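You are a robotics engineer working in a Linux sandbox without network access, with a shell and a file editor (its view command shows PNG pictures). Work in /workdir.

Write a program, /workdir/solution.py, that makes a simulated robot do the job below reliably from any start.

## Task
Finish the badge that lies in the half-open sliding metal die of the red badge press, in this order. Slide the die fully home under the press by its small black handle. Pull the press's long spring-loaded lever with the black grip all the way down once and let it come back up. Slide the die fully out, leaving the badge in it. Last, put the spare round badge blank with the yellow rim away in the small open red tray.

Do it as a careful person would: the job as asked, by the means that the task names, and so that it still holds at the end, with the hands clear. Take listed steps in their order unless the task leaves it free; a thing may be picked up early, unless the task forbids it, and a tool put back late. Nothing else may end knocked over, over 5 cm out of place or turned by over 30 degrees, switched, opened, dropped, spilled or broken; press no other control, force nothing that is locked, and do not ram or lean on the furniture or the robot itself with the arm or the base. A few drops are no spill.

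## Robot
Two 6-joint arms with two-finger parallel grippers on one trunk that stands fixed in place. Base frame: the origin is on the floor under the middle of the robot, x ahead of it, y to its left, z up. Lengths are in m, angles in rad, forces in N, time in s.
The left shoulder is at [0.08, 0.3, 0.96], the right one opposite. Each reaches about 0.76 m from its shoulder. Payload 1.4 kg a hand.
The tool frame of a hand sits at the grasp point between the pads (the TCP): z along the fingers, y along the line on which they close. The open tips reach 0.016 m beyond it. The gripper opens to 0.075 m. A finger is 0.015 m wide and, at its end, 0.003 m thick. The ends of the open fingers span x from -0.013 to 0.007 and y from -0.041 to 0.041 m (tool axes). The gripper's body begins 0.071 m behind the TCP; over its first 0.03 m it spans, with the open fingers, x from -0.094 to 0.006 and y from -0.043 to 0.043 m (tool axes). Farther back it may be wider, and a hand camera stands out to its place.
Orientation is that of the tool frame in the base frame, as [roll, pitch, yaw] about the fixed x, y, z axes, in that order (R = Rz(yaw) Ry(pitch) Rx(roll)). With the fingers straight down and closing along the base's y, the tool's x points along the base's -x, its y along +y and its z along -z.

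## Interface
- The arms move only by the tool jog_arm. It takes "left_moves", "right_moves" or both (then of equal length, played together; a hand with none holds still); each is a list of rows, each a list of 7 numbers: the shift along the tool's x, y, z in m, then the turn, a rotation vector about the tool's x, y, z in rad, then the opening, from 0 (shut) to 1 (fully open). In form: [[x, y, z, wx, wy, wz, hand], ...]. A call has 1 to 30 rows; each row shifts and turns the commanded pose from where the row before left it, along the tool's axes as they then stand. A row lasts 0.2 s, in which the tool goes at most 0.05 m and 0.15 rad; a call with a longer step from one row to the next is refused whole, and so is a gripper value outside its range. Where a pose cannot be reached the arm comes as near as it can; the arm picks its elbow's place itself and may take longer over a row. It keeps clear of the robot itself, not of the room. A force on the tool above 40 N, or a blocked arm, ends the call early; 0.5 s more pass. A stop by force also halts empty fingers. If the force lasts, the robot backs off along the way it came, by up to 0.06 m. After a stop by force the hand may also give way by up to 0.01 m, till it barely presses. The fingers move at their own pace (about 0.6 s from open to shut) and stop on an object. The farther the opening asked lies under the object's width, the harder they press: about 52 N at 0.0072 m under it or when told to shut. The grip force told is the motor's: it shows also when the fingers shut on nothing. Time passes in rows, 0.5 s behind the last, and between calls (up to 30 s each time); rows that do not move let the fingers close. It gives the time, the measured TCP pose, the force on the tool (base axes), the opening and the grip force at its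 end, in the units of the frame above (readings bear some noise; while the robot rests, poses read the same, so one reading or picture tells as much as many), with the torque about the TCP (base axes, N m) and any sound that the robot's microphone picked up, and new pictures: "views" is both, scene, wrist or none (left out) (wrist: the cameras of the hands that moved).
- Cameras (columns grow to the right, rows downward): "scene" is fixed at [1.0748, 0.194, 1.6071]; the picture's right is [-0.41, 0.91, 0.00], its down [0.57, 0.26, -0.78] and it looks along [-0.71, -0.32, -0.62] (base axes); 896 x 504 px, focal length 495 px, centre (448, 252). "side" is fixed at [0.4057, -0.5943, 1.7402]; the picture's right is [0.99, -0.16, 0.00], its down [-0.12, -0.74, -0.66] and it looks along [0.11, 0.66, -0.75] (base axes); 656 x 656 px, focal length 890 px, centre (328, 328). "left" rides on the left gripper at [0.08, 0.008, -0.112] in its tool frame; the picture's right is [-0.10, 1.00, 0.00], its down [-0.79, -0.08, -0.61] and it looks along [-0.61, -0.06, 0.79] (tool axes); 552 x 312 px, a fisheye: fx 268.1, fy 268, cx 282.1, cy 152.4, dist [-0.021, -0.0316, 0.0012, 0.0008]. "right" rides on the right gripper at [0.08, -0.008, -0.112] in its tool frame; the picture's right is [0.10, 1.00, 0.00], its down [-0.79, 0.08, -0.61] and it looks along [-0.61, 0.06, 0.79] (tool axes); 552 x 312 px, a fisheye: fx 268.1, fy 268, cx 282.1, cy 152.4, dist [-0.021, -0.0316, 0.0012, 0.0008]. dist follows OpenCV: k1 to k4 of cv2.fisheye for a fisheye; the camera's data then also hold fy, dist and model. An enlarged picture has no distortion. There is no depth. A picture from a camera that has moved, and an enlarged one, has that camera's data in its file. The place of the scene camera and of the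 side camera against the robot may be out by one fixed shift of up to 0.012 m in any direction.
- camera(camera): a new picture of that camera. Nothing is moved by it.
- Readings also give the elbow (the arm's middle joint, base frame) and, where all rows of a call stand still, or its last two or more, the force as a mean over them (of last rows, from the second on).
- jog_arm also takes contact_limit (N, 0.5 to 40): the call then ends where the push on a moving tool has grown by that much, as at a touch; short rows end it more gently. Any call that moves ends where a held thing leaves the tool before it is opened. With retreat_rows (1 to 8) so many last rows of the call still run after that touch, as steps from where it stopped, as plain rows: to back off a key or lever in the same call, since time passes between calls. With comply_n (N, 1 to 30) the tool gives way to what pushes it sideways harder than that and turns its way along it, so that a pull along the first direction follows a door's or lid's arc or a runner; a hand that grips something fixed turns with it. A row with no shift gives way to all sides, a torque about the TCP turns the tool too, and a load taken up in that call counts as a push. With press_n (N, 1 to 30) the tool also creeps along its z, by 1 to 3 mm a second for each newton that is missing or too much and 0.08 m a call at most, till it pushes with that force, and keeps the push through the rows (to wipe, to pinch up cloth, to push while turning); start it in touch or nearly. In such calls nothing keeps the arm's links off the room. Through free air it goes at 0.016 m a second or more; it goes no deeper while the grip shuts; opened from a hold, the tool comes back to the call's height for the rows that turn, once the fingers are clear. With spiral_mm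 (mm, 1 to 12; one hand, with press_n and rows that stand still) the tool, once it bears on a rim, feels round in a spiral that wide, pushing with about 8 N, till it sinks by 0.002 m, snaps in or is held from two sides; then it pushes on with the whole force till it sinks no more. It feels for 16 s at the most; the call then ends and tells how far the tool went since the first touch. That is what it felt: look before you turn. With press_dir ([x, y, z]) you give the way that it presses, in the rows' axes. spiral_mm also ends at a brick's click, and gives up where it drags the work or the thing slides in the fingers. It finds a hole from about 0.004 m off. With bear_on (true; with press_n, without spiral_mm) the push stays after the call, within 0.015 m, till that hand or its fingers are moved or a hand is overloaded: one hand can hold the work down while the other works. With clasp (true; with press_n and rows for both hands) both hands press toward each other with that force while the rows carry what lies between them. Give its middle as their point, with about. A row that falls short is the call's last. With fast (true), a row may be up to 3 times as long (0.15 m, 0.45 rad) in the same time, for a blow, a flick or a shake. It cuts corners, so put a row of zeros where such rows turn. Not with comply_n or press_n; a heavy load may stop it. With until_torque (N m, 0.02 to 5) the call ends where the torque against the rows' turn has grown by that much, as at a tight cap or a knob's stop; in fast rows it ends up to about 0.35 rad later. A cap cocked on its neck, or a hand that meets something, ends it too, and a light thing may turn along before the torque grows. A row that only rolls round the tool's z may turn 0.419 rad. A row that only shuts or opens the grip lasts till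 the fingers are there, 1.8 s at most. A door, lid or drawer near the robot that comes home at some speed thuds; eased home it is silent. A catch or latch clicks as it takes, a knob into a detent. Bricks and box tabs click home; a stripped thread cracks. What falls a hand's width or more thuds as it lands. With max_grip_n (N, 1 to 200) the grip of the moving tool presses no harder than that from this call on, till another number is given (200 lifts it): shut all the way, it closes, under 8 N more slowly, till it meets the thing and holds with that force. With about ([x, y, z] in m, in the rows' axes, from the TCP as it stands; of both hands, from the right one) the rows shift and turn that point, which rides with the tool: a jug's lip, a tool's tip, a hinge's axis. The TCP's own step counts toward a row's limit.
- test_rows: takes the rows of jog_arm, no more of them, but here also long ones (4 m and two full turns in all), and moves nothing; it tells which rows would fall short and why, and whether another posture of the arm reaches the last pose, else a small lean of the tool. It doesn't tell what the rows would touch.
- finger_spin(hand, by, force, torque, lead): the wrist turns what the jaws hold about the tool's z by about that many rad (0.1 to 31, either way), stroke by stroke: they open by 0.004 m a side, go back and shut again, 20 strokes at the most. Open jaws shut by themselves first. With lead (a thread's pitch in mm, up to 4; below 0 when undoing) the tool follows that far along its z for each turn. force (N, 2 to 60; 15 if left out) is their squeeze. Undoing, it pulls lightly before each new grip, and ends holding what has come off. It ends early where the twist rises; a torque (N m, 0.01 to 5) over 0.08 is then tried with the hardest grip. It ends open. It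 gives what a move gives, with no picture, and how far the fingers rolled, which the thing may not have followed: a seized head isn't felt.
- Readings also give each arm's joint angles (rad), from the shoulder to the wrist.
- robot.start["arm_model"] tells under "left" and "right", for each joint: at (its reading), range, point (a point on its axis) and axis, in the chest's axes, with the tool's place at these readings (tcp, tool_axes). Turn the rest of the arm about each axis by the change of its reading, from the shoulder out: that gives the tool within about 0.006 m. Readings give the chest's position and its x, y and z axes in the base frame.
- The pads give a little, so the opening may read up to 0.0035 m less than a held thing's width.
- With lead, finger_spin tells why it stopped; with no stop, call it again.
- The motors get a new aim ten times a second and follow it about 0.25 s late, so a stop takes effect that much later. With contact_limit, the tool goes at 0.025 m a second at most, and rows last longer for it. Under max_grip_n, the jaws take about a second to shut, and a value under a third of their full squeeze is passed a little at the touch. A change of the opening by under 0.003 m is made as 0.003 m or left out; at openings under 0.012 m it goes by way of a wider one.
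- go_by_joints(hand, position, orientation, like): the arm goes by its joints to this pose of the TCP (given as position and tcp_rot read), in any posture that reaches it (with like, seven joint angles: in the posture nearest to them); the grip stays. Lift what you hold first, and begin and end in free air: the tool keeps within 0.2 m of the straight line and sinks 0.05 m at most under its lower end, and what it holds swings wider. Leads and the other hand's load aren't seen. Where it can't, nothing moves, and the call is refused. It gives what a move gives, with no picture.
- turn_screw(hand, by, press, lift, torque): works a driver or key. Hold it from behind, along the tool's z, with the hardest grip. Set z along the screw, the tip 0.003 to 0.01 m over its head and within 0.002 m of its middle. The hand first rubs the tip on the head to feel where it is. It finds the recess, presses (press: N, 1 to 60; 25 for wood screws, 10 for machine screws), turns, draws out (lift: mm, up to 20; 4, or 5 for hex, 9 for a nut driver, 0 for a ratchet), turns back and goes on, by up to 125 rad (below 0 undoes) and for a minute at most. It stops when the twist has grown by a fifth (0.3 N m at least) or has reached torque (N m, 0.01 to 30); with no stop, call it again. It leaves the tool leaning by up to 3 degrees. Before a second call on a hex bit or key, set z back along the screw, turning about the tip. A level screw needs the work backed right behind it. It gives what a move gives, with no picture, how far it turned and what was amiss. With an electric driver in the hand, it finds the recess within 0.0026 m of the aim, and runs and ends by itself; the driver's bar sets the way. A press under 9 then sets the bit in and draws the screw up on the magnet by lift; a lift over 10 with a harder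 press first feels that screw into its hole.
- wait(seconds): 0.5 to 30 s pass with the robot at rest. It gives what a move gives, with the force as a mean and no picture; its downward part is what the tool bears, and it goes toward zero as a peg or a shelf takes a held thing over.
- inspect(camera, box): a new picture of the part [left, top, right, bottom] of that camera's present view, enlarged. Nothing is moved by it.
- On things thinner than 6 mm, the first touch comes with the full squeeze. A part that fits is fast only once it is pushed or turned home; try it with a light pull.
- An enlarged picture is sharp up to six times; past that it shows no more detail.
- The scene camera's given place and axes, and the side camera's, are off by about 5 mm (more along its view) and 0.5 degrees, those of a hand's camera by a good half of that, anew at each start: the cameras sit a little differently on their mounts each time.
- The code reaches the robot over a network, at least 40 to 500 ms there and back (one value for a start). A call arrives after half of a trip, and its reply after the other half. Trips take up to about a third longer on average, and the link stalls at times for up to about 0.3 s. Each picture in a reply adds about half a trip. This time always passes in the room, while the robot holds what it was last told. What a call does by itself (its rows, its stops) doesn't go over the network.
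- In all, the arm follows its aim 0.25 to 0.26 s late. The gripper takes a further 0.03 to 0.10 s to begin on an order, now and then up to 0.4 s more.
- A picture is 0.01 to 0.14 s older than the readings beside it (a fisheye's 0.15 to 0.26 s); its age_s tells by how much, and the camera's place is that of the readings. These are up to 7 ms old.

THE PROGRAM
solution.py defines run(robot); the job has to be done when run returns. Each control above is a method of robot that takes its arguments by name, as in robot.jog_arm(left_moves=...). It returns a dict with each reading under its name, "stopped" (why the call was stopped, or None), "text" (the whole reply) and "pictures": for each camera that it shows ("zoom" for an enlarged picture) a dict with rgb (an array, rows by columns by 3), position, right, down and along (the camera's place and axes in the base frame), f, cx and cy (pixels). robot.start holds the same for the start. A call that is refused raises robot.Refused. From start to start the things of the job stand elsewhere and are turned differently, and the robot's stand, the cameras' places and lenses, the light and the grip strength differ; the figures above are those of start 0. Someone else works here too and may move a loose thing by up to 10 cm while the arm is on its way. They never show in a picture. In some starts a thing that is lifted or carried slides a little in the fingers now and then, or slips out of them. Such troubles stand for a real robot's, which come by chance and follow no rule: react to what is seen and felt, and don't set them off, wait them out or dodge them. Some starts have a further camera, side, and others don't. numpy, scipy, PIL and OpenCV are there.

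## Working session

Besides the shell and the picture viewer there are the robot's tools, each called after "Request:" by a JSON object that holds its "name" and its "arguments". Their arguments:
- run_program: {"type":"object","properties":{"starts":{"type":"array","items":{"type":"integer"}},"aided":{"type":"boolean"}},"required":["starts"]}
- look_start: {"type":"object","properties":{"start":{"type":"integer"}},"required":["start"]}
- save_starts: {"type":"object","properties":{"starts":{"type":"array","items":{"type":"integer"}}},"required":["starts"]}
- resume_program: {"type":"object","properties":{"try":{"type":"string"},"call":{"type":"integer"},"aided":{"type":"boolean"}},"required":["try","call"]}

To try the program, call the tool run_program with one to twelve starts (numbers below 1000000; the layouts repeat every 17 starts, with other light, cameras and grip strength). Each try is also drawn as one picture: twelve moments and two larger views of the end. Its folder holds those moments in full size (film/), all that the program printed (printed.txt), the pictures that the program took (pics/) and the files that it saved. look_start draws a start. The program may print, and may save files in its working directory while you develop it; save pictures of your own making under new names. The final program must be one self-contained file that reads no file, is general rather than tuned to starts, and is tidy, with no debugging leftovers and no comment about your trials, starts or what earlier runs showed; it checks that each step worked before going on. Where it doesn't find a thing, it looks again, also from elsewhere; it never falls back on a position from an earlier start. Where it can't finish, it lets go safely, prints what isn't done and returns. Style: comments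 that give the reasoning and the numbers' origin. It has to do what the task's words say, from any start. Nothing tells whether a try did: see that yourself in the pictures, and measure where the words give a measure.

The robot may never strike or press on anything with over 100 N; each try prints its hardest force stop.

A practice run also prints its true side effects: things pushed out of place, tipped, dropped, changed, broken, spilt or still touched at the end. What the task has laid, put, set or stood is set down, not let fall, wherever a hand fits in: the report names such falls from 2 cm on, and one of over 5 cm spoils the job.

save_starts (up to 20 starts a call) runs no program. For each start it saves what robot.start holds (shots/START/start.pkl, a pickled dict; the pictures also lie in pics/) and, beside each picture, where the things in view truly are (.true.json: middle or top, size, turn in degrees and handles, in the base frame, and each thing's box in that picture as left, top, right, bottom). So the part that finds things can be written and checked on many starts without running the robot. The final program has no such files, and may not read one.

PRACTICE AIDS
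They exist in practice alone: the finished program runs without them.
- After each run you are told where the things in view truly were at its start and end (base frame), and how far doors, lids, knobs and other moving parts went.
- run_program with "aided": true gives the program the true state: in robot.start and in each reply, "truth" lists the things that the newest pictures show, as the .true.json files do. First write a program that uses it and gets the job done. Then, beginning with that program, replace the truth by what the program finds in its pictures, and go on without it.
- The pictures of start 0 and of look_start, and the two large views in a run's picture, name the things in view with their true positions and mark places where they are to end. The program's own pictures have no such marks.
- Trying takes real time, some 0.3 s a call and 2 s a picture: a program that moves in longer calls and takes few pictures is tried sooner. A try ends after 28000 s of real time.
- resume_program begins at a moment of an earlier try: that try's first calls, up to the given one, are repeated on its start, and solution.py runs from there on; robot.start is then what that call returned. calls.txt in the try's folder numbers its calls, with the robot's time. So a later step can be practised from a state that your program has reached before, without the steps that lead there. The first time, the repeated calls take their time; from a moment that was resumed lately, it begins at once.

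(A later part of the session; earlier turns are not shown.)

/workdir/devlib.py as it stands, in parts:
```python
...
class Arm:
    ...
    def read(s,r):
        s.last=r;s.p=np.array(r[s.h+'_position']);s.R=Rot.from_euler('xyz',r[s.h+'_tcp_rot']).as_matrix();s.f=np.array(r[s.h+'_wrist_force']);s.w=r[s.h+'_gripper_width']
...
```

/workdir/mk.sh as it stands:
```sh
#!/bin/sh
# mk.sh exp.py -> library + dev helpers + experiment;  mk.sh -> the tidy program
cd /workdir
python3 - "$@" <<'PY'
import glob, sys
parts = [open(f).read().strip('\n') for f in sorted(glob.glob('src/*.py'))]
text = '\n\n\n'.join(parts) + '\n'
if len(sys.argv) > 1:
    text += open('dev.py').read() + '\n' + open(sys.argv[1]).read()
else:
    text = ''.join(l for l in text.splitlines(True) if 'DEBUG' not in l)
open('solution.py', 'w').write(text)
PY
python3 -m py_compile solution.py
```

Request:
{"name": "run_program", "arguments": {"starts": [84,85,86,87,88,89,90,91]}}

```text
start 84: the program ran to its end; ended at 142 s after 92 calls; force stops 0; side effects: none; picture: runs/025_start84/film.png
truly, at the start (base frame, m): badge die middle [0.622, -0.141, 0.773], slid to 0.05 (shut 0.0, open 0.085); badge press lever middle [0.624, -0.144, 1.045], turned to -0.0 degrees (shut 0.0, open 60.0); badge blank middle [0.391, 0.132, 0.753], turned -65.0 degrees; badge tin middle [0.443, -0.008, 0.765], turned 75.0 degrees; badge blank middle [0.547, 0.307, 0.753], turned -45.0 degrees; badge blank middle [0.626, -0.145, 0.784], turned -45.0 degrees; press ram middle [0.661, -0.18, 0.828], slid to 0.0 (shut -0.001, open 0.022); half deck middle [0.611, 0.116, 0.756], turned -139.0 degrees; half deck middle [0.717, 0.222, 0.756], turned -131.0 degrees; night drawer middle [0.553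, 0.182, 0.489], slid to 0.0 (shut 0.0, open 0.27)
truly, at the end (base frame, m): badge die middle [0.597, -0.116, 0.773], slid to 0.085 (shut 0.0, open 0.085); badge press lever middle [0.624, -0.144, 1.045], turned to -0.0 degrees (shut 0.0, open 60.0); badge blank middle [0.442, -0.006, 0.757], turned -48.0 degrees; badge tin middle [0.443, -0.008, 0.765], turned 75.0 degrees; badge blank middle [0.547, 0.307, 0.753], turned -45.0 degrees; badge blank middle [0.601, -0.12, 0.784], turned -45.0 degrees; press ram middle [0.661, -0.18, 0.828], slid to 0.0 (shut -0.001, open 0.022); half deck middle [0.611, 0.116, 0.756], turned -139.0 degrees; half deck middle [0.717, 0.222, 0.756], turned -131.0 degrees; night drawer middle [0.553, 0.182, 0.489], slid to 0.0 (shut 0.0, open 0.27)
truly, parts that move: badge die slides from 0 (shut) to 85 (open) mm: 50 at the start, -0 to 85 on the way, 85 at the end; badge press lever turns from 0 (shut) to 60 (open) degrees: -0 at the start, -0 to 57.3 on the way, -0 at the end; press ram slides from -1 (shut) to 22 (open) mm: 0 at the start, 0 to 19.1 on the way, 0 at the end; night drawer slides from 0 (shut) to 270 (open) mm: 0 at the start, 0 to 0 on the way, 0 at the end; card shuffler run button slides from 0 (shut) to 3 (open) mm: -0 at the start, -0 to -0 on the way, -0 at the end; shuffler drawer slides from 0 (shut) to 105 (open) mm: 0 at the start, 0 to 0 on the way, 0 at the end; card shuffler battery cover turns from 0 (shut) to 110 (open) degrees: -0 at the start, -0 to -0 on the way, -0 at the end
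Done: slide the die home
Done: pull the lever
Done: slide the die out
Done: put the blank in the tray

start 85: the program ran to its end; ended at 147 s after 94 calls; force stops 0; side effects: none; picture: runs/025_start85/film.png
truly, at the start (base frame, m): badge die middle [0.657, -0.176, 0.773], slid to 0.05 (shut 0.0, open 0.085); badge press lever middle [0.66, -0.179, 1.045], turned to -0.0 degrees (shut 0.0, open 60.0); badge blank middle [0.354, 0.036, 0.753], turned -168.0 degrees; badge tin middle [0.542, 0.03, 0.765], turned 110.0 degrees; badge blank middle [0.655, 0.344, 0.753], turned -45.0 degrees; badge blank middle [0.661, -0.18, 0.784], turned -45.0 degrees; press ram middle [0.697, -0.216, 0.828], slid to 0.0 (shut -0.001, open 0.022); half deck middle [0.718, 0.153, 0.756], turned -139.0 degrees; half deck middle [0.824, 0.259, 0.756], turned -131.0 degrees
truly, at the end (base frame, m): badge die middle [0.632, -0.151, 0.773], slid to 0.085 (shut 0.0, open 0.085); badge press lever middle [0.66, -0.179, 1.045], turned to -0.0 degrees (shut 0.0, open 60.0); badge blank middle [0.544, 0.034, 0.757], turned -153.0 degrees; badge tin middle [0.542, 0.03, 0.765], turned 110.0 degrees; badge blank middle [0.655, 0.344, 0.753], turned -45.0 degrees; badge blank middle [0.637, -0.156, 0.784], turned -45.0 degrees; press ram middle [0.697, -0.216, 0.828], slid to 0.0 (shut -0.001, open 0.022); half deck middle [0.718, 0.153, 0.756], turned -139.0 degrees; half deck middle [0.824, 0.259, 0.756], turned -131.0 degrees
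truly, parts that move: badge die slides from 0 (shut) to 85 (open) mm: 50 at the start, -0 to 85 on the way, 85 at the end; badge press lever turns from 0 (shut) to 60 (open) degrees: -0 at the start, -0 to 57.3 on the way, -0 at the end; press ram slides from -1 (shut) to 22 (open) mm: 0 at the start, 0 to 19.1 on the way, 0 at the end; card shuffler run button slides from 0 (shut) to 3 (open) mm: -0 at the start, -0 to -0 on the way, -0 at the end; shuffler drawer slides from 0 (shut) to 105 (open) mm: 0 at the start, 0 to 0 on the way, 0 at the end; card shuffler battery cover turns from 0 (shut) to 110 (open) degrees: -0 at the start, -0 to -0 on the way, -0 at the end; night drawer slides from 0 (shut) to 270 (open) mm: 0 at the start, 0 to 0 on the way, 0 at the end
Done: slide the die home
Done: pull the lever
Done: slide the die out
Done: put the blank in the tray

start 86: the program ran to its end; ended at 149 s after 99 calls; force stops 0; side effects: none; picture: runs/025_start86/film.png
truly, at the start (base frame, m): badge die middle [0.657, -0.106, 0.773], slid to 0.05 (shut 0.0, open 0.085); badge press lever middle [0.66, -0.108, 1.045], turned to -0.0 degrees (shut 0.0, open 60.0); badge blank middle [0.465, 0.059, 0.753], turned 150.0 degrees; badge tin middle [0.586, 0.105, 0.765], turned -79.0 degrees; badge blank middle [0.655, 0.334, 0.753], turned -45.0 degrees; badge blank middle [0.661, -0.11, 0.784], turned -45.0 degrees; press ram middle [0.697, -0.145, 0.828], slid to 0.0 (shut -0.001, open 0.022); half deck middle [0.719, 0.144, 0.756], turned -139.0 degrees; night drawer middle [0.589, 0.218, 0.489], slid to 0.0 (shut 0.0, open 0.27); half deck middle [0.825, 0.25, 0.756], turned -131.0 degrees
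truly, at the end (base frame, m): badge die middle [0.632, -0.081, 0.773], slid to 0.085 (shut 0.0, open 0.085); badge press lever middle [0.66, -0.108, 1.045], turned to -0.0 degrees (shut 0.0, open 60.0); badge blank middle [0.588, 0.108, 0.757], turned 162.0 degrees; badge tin middle [0.586, 0.105, 0.765], turned -79.0 degrees; badge blank middle [0.655, 0.334, 0.753], turned -45.0 degrees; badge blank middle [0.636, -0.085, 0.784], turned -45.0 degrees; press ram middle [0.697, -0.145, 0.828], slid to 0.0 (shut -0.001, open 0.022); half deck middle [0.719, 0.144, 0.756], turned -139.0 degrees; night drawer middle [0.589, 0.218, 0.489], slid to 0.0 (shut 0.0, open 0.27); half deck middle [0.825, 0.25, 0.756], turned -131.0 degrees
truly, parts that move: badge die slides from 0 (shut) to 85 (open) mm: 50 at the start, -0 to 85 on the way, 85 at the end; badge press lever turns from 0 (shut) to 60 (open) degrees: -0 at the start, -0 to 57.5 on the way, -0 at the end; press ram slides from -1 (shut) to 22 (open) mm: 0 at the start, 0 to 19.2 on the way, 0 at the end; night drawer slides from 0 (shut) to 270 (open) mm: 0 at the start, 0 to 0 on the way, 0 at the end; card shuffler run button slides from 0 (shut) to 3 (open) mm: -0 at the start, -0 to -0 on the way, -0 at the end; shuffler drawer slides from 0 (shut) to 105 (open) mm: 0 at the start, 0 to 0 on the way, 0 at the end; card shuffler battery cover turns from 0 (shut) to 110 (open) degrees: -0 at the start, -0 to -0 on the way, -0 at the end; counting coin bank zero button slides from 0 (shut) to 3 (open) mm: -0 at the start, -0 to -0 on the way, -0 at the end
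Done: slide the die home
Done: pull the lever
Done: slide the die out
Done: put the blank in the tray

start 87: the program ran to its end; ended at 130 s after 96 calls; force stops 0; side effects: none; picture: runs/025_start87/film.png
truly, at the start (base frame, m): badge die middle [0.622, -0.141, 0.773], slid to 0.05 (shut 0.0, open 0.085); badge press lever middle [0.624, -0.144, 1.045], turned to -0.0 degrees (shut 0.0, open 60.0); badge blank middle [0.327, 0.163, 0.753], turned 136.0 degrees; badge tin middle [0.502, -0.024, 0.765], turned 144.0 degrees; badge blank middle [0.555, 0.315, 0.753], turned -45.0 degrees; badge blank middle [0.626, -0.145, 0.784], turned -45.0 degrees; press ram middle [0.661, -0.18, 0.828], slid to 0.0 (shut -0.001, open 0.022); half deck middle [0.619, 0.124, 0.756], turned -139.0 degrees; half deck middle [0.725, 0.23, 0.756], turned -131.0 degrees; night drawer middle [0.553, 0.182, 0.489], slid to 0.0 (shut 0.0, open 0.27)
truly, at the end (base frame, m): badge die middle [0.597, -0.116, 0.773], slid to 0.085 (shut 0.0, open 0.085); badge press lever middle [0.624, -0.144, 1.045], turned to -0.0 degrees (shut 0.0, open 60.0); badge blank middle [0.497, -0.021, 0.757], turned 128.0 degrees; badge tin middle [0.498, -0.023, 0.765], turned 143.0 degrees; badge blank middle [0.555, 0.315, 0.753], turned -45.0 degrees; badge blank middle [0.601, -0.12, 0.784], turned -45.0 degrees; press ram middle [0.661, -0.18, 0.828], slid to 0.0 (shut -0.001, open 0.022); half deck middle [0.619, 0.124, 0.756], turned -139.0 degrees; half deck middle [0.725, 0.23, 0.756], turned -131.0 degrees; night drawer middle [0.553, 0.182, 0.489], slid to 0.0 (shut 0.0, open 0.27)
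truly, parts that move: badge die slides from 0 (shut) to 85 (open) mm: 50 at the start, -0 to 85 on the way, 85 at the end; badge press lever turns from 0 (shut) to 60 (open) degrees: -0 at the start, -0 to 57.4 on the way, -0 at the end; press ram slides from -1 (shut) to 22 (open) mm: 0 at the start, 0 to 19.1 on the way, 0 at the end; night drawer slides from 0 (shut) to 270 (open) mm: 0 at the start, 0 to 0 on the way, 0 at the end; card shuffler run button slides from 0 (shut) to 3 (open) mm: -0 at the start, -0 to -0 on the way, -0 at the end; shuffler drawer slides from 0 (shut) to 105 (open) mm: 0 at the start, 0 to 0 on the way, 0 at the end; card shuffler battery cover turns from 0 (shut) to 110 (open) degrees: -0 at the start, -0 to -0 on the way, -0 at the end
Done: slide the die home
Done: pull the lever
Done: slide the die out
Done: put the blank in the tray

start 88: the program ran to its end; ended at 127 s after 93 calls; force stops 0; side effects: none; picture: runs/025_start88/film.png
truly, at the start (base frame, m): badge die middle [0.657, -0.106, 0.773], slid to 0.05 (shut 0.0, open 0.085); badge press lever middle [0.66, -0.108, 1.045], turned to -0.0 degrees (shut 0.0, open 60.0); badge blank middle [0.459, 0.247, 0.753], turned -157.0 degrees; badge tin middle [0.482, 0.011, 0.765], turned -22.0 degrees; badge blank middle [0.565, 0.425, 0.753], turned -45.0 degrees; half deck middle [0.629, 0.234, 0.756], turned -139.0 degrees; badge blank middle [0.661, -0.11, 0.784], turned -45.0 degrees; press ram middle [0.697, -0.145, 0.828], slid to 0.0 (shut -0.001, open 0.022); half deck middle [0.735, 0.34, 0.756], turned -131.0 degrees
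truly, at the end (base frame, m): badge die middle [0.632, -0.081, 0.773], slid to 0.085 (shut 0.0, open 0.085); badge press lever middle [0.66, -0.108, 1.045], turned to -0.0 degrees (shut 0.0, open 60.0); badge blank middle [0.478, 0.014, 0.757], turned 175.0 degrees; badge tin middle [0.482, 0.012, 0.765], turned -22.0 degrees; badge blank middle [0.565, 0.425, 0.753], turned -45.0 degrees; half deck middle [0.629, 0.234, 0.756], turned -139.0 degrees; badge blank middle [0.637, -0.085, 0.784], turned -45.0 degrees; press ram middle [0.697, -0.145, 0.828], slid to 0.0 (shut -0.001, open 0.022); half deck middle [0.735, 0.34, 0.756], turned -131.0 degrees; night drawer middle [0.589, 0.218, 0.489], slid to 0.0 (shut 0.0, open 0.27)
truly, parts that move: badge die slides from 0 (shut) to 85 (open) mm: 50 at the start, -0 to 85 on the way, 85 at the end; badge press lever turns from 0 (shut) to 60 (open) degrees: -0 at the start, -0 to 57.4 on the way, -0 at the end; press ram slides from -1 (shut) to 22 (open) mm: 0 at the start, 0 to 19.1 on the way, 0 at the end; card shuffler run button slides from 0 (shut) to 3 (open) mm: -0 at the start, -0 to -0 on the way, -0 at the end; shuffler drawer slides from 0 (shut) to 105 (open) mm: 0 at the start, 0 to 0 on the way, 0 at the end; card shuffler battery cover turns from 0 (shut) to 110 (open) degrees: -0 at the start, -0 to -0 on the way, -0 at the end; night drawer slides from 0 (shut) to 270 (open) mm: 0 at the start, 0 to 0 on the way, 0 at the end
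Done: slide the die home
Done: pull the lever
Done: slide the die out
Done: put the blank in the tray

start 89: the program ran to its end; ended at 125 s after 91 calls; force stops 0; side effects: none; picture: runs/025_start89/film.png
truly, at the start (base frame, m): badge die middle [0.586, -0.106, 0.773], slid to 0.05 (shut 0.0, open 0.085); badge press lever middle [0.589, -0.108, 1.045], turned to -0.0 degrees (shut 0.0, open 60.0); badge blank middle [0.392, 0.204, 0.753], turned 44.0 degrees; badge tin middle [0.532, 0.081, 0.765], turned -102.0 degrees; badge blank middle [0.523, 0.396, 0.753], turned -45.0 degrees; half deck middle [0.587, 0.205, 0.756], turned -139.0 degrees; press ram middle [0.626, -0.145, 0.828], slid to 0.0 (shut -0.001, open 0.022); badge blank middle [0.59, -0.11, 0.784], turned -45.0 degrees; half deck middle [0.693, 0.311, 0.756], turned -131.0 degrees; night drawer middle [0.518, 0.218, 0.489], slid to 0.0 (shut 0.0, open 0.27); nickel coin middle [0.804, 0.39, 0.755], turned -48.0 degrees
truly, at the end (base frame, m): badge die middle [0.562, -0.081, 0.773], slid to 0.085 (shut 0.0, open 0.085); badge press lever middle [0.589, -0.108, 1.045], turned to -0.0 degrees (shut 0.0, open 60.0); badge blank middle [0.529, 0.082, 0.757], turned 34.0 degrees; badge tin middle [0.532, 0.081, 0.765], turned -102.0 degrees; badge blank middle [0.523, 0.396, 0.753], turned -45.0 degrees; half deck middle [0.587, 0.205, 0.756], turned -139.0 degrees; press ram middle [0.626, -0.145, 0.828], slid to 0.0 (shut -0.001, open 0.022); badge blank middle [0.566, -0.085, 0.784], turned -45.0 degrees; half deck middle [0.693, 0.311, 0.756], turned -131.0 degrees; night drawer middle [0.518, 0.218, 0.489], slid to 0.0 (shut 0.0, open 0.27); nickel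 coin middle [0.804, 0.39, 0.755], turned -48.0 degrees
truly, parts that move: badge die slides from 0 (shut) to 85 (open) mm: 50 at the start, -0 to 85 on the way, 85 at the end; badge press lever turns from 0 (shut) to 60 (open) degrees: -0 at the start, -0 to 57.4 on the way, -0 at the end; press ram slides from -1 (shut) to 22 (open) mm: 0 at the start, 0 to 19.1 on the way, 0 at the end; night drawer slides from 0 (shut) to 270 (open) mm: 0 at the start, 0 to 0 on the way, 0 at the end; card shuffler run button slides from 0 (shut) to 3 (open) mm: -0 at the start, -0 to -0 on the way, -0 at the end; shuffler drawer slides from 0 (shut) to 105 (open) mm: 0 at the start, 0 to 0 on the way, 0 at the end; card shuffler battery cover turns from 0 (shut) to 110 (open) degrees: -0 at the start, -0 to -0 on the way, -0 at the end; counting coin bank zero button slides from 0 (shut) to 3 (open) mm: -0 at the start, -0 to -0 on the way, -0 at the end
Done: slide the die home
Done: pull the lever
Done: slide the die out
Done: put the blank in the tray

start 90: the program ran to its end; ended at 132 s after 95 calls; force stops 0; side effects: none; picture: runs/025_start90/film.png
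truly, at the start (base frame, m): badge die middle [0.657, -0.176, 0.773], slid to 0.05 (shut 0.0, open 0.085); badge press lever middle [0.66, -0.179, 1.045], turned to -0.0 degrees (shut 0.0, open 60.0); badge blank middle [0.479, -0.052, 0.753], turned -124.0 degrees; badge tin middle [0.568, 0.128, 0.765], turned 73.0 degrees; badge blank middle [0.645, 0.274, 0.753], turned -45.0 degrees; badge blank middle [0.661, -0.18, 0.784], turned -45.0 degrees; press ram middle [0.697, -0.216, 0.828], slid to 0.0 (shut -0.001, open 0.022); half deck middle [0.709, 0.083, 0.756], turned -139.0 degrees; half deck middle [0.815, 0.19, 0.756], turned -131.0 degrees
truly, at the end (base frame, m): badge die middle [0.632, -0.151, 0.773], slid to 0.085 (shut 0.0, open 0.085); badge press lever middle [0.66, -0.179, 1.045], turned to -0.0 degrees (shut 0.0, open 60.0); badge blank middle [0.568, 0.129, 0.757], turned -103.0 degrees; badge tin middle [0.568, 0.128, 0.765], turned 73.0 degrees; badge blank middle [0.645, 0.274, 0.753], turned -45.0 degrees; badge blank middle [0.636, -0.156, 0.784], turned -45.0 degrees; press ram middle [0.697, -0.216, 0.828], slid to 0.0 (shut -0.001, open 0.022); half deck middle [0.709, 0.083, 0.756], turned -139.0 degrees; half deck middle [0.815, 0.19, 0.756], turned -131.0 degrees
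truly, parts that move: badge die slides from 0 (shut) to 85 (open) mm: 50 at the start, -0 to 85 on the way, 85 at the end; badge press lever turns from 0 (shut) to 60 (open) degrees: -0 at the start, -0 to 57.3 on the way, -0 at the end; press ram slides from -1 (shut) to 22 (open) mm: 0 at the start, 0 to 19.1 on the way, 0 at the end; card shuffler run button slides from 0 (shut) to 3 (open) mm: -0 at the start, -0 to -0 on the way, -0 at the end; shuffler drawer slides from 0 (shut) to 105 (open) mm: 0 at the start, 0 to 0 on the way, 0 at the end; card shuffler battery cover turns from 0 (shut) to 110 (open) degrees: -0 at the start, -0 to -0 on the way, -0 at the end; night drawer slides from 0 (shut) to 270 (open) mm: 0 at the start, 0 to 0 on the way, 0 at the end
Done: slide the die home
Done: pull the lever
Done: slide the die out
Done: put the blank in the tray

start 91: the program ran to its end; ended at 152 s after 92 calls; force stops 0; side effects: none; picture: runs/025_start91/film.png
truly, at the start (base frame, m): badge die middle [0.657, -0.176, 0.773], slid to 0.05 (shut 0.0, open 0.085); badge press lever middle [0.66, -0.179, 1.045], turned to -0.0 degrees (shut 0.0, open 60.0); badge blank middle [0.414, 0.1, 0.753], turned -89.0 degrees; badge tin middle [0.595, 0.013, 0.765], turned 128.0 degrees; badge blank middle [0.658, 0.261, 0.753], turned -45.0 degrees; badge blank middle [0.661, -0.18, 0.784], turned -45.0 degrees; press ram middle [0.697, -0.216, 0.828], slid to 0.0 (shut -0.001, open 0.022); half deck middle [0.722, 0.07, 0.756], turned -139.0 degrees
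truly, at the end (base frame, m): badge die middle [0.632, -0.151, 0.773], slid to 0.085 (shut 0.0, open 0.085); badge press lever middle [0.66, -0.179, 1.045], turned to -0.0 degrees (shut 0.0, open 60.0); badge blank middle [0.596, 0.018, 0.757], turned -86.0 degrees; badge tin middle [0.598, 0.016, 0.765], turned 127.0 degrees; badge blank middle [0.658, 0.261, 0.753], turned -45.0 degrees; badge blank middle [0.636, -0.156, 0.784], turned -45.0 degrees; press ram middle [0.697, -0.216, 0.828], slid to 0.0 (shut -0.001, open 0.022); half deck middle [0.722, 0.07, 0.756], turned -139.0 degrees
truly, parts that move: badge die slides from 0 (shut) to 85 (open) mm: 50 at the start, -0 to 85 on the way, 85 at the end; badge press lever turns from 0 (shut) to 60 (open) degrees: -0 at the start, -0 to 57.3 on the way, -0 at the end; press ram slides from -1 (shut) to 22 (open) mm: 0 at the start, 0 to 19.1 on the way, 0 at the end; card shuffler run button slides from 0 (shut) to 3 (open) mm: -0 at the start, -0 to -0 on the way, -0 at the end; shuffler drawer slides from 0 (shut) to 105 (open) mm: 0 at the start, 0 to 0 on the way, 0 at the end; card shuffler battery cover turns from 0 (shut) to 110 (open) degrees: -0 at the start, -0 to -0 on the way, -0 at the end; night drawer slides from 0 (shut) to 270 (open) mm: 0 at the start, 0 to 0 on the way, 0 at the end; counting coin bank zero button slides from 0 (shut) to 3 (open) mm: -0 at the start, -0 to -0 on the way, -0 at the end
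Done: slide the die home
Done: pull the lever
Done: slide the die out
Done: put the blank in the tray
```

```bash
cd /workdir; cat runs/02[345]_start*/printed.txt | sort | uniq -c; for s in runs/02[345]_start*; do ls $s/pics/000_side.png >/dev/null 2>&1 || echo "no side camera: $s"; done; ls runs/025_start87/film | tr '\n' ' '; grep -n -E 'whole body is|full 5 degrees' solution.py
```

```text
     17 Done: pull the lever
     17 Done: put the blank in the tray
     17 Done: slide the die home
     17 Done: slide the die out
00_0s.png 01_6s.png 02_19s.png 03_39s.png 04_50s.png 05_61s.png 06_75s.png 07_88s.png 08_94s.png 09_107s.png 10_120s.png 11_130s.png 711:OVERVIEW = Pose([0.16, 0.14, 0.20], attitude(np.radians(240), np.radians(40)))      # the press's whole body is
1024:        # Reaching far out, the hand may be turned from its reading by the data sheet's full 5 degrees.
```

View /workdir/runs/025_start87/film.png

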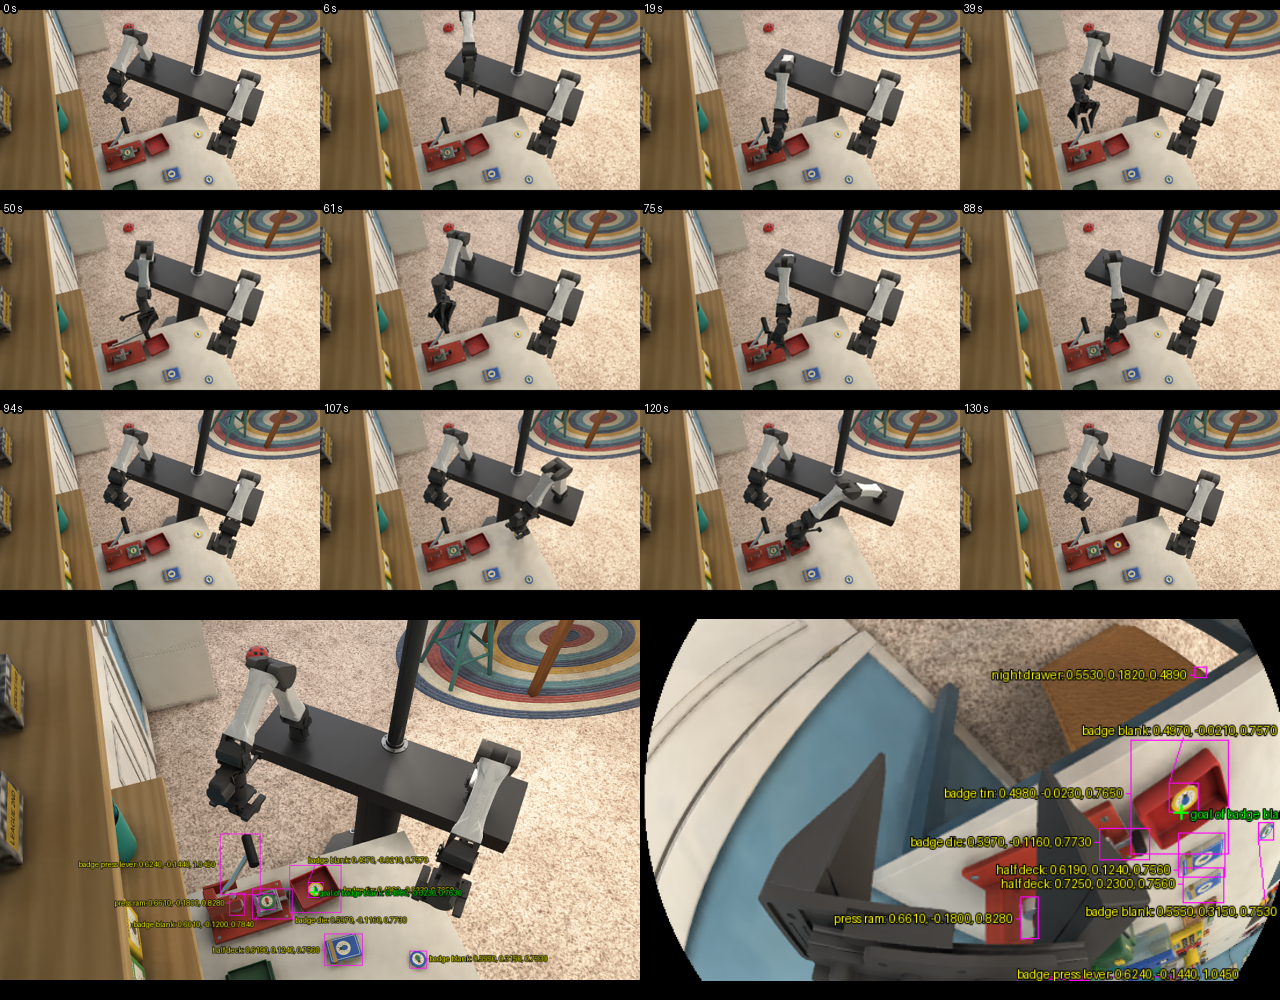

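```bash
cd /workdir; cp solution.py /tmp/before.py; python3 - <<'E'
def edit(p,a,b):
    s=open(p).read(); assert s.count(a)==1; open(p,'w').write(s.replace(a,b))
edit('src/40_press.py',"# the press's whole body is\n","# the whole press is in sight\n")
edit('src/50_blank.py',"# Reaching far out, the hand may be turned from its reading by the data sheet's full 5 degrees.",
     "# The data sheet allows 2 to 6 degrees between hand and reading; reaching far out, take 5.")
E
./mk.sh; diff /tmp/before.py solution.py; awk 'length>120{print FNR": "length}' solution.py; md5sum solution.py
```

```text
711c711
< OVERVIEW = Pose([0.16, 0.14, 0.20], attitude(np.radians(240), np.radians(40)))      # the press's whole body is
---
> OVERVIEW = Pose([0.16, 0.14, 0.20], attitude(np.radians(240), np.radians(40)))      # the whole press is in sight
1024c1024
<         # Reaching far out, the hand may be turned from its reading by the data sheet's full 5 degrees.
---
>         # The data sheet allows 2 to 6 degrees between hand and reading; reaching far out, take 5.
dbfacdee6a4ff75e5d8a353e774c6ef0  solution.py
```

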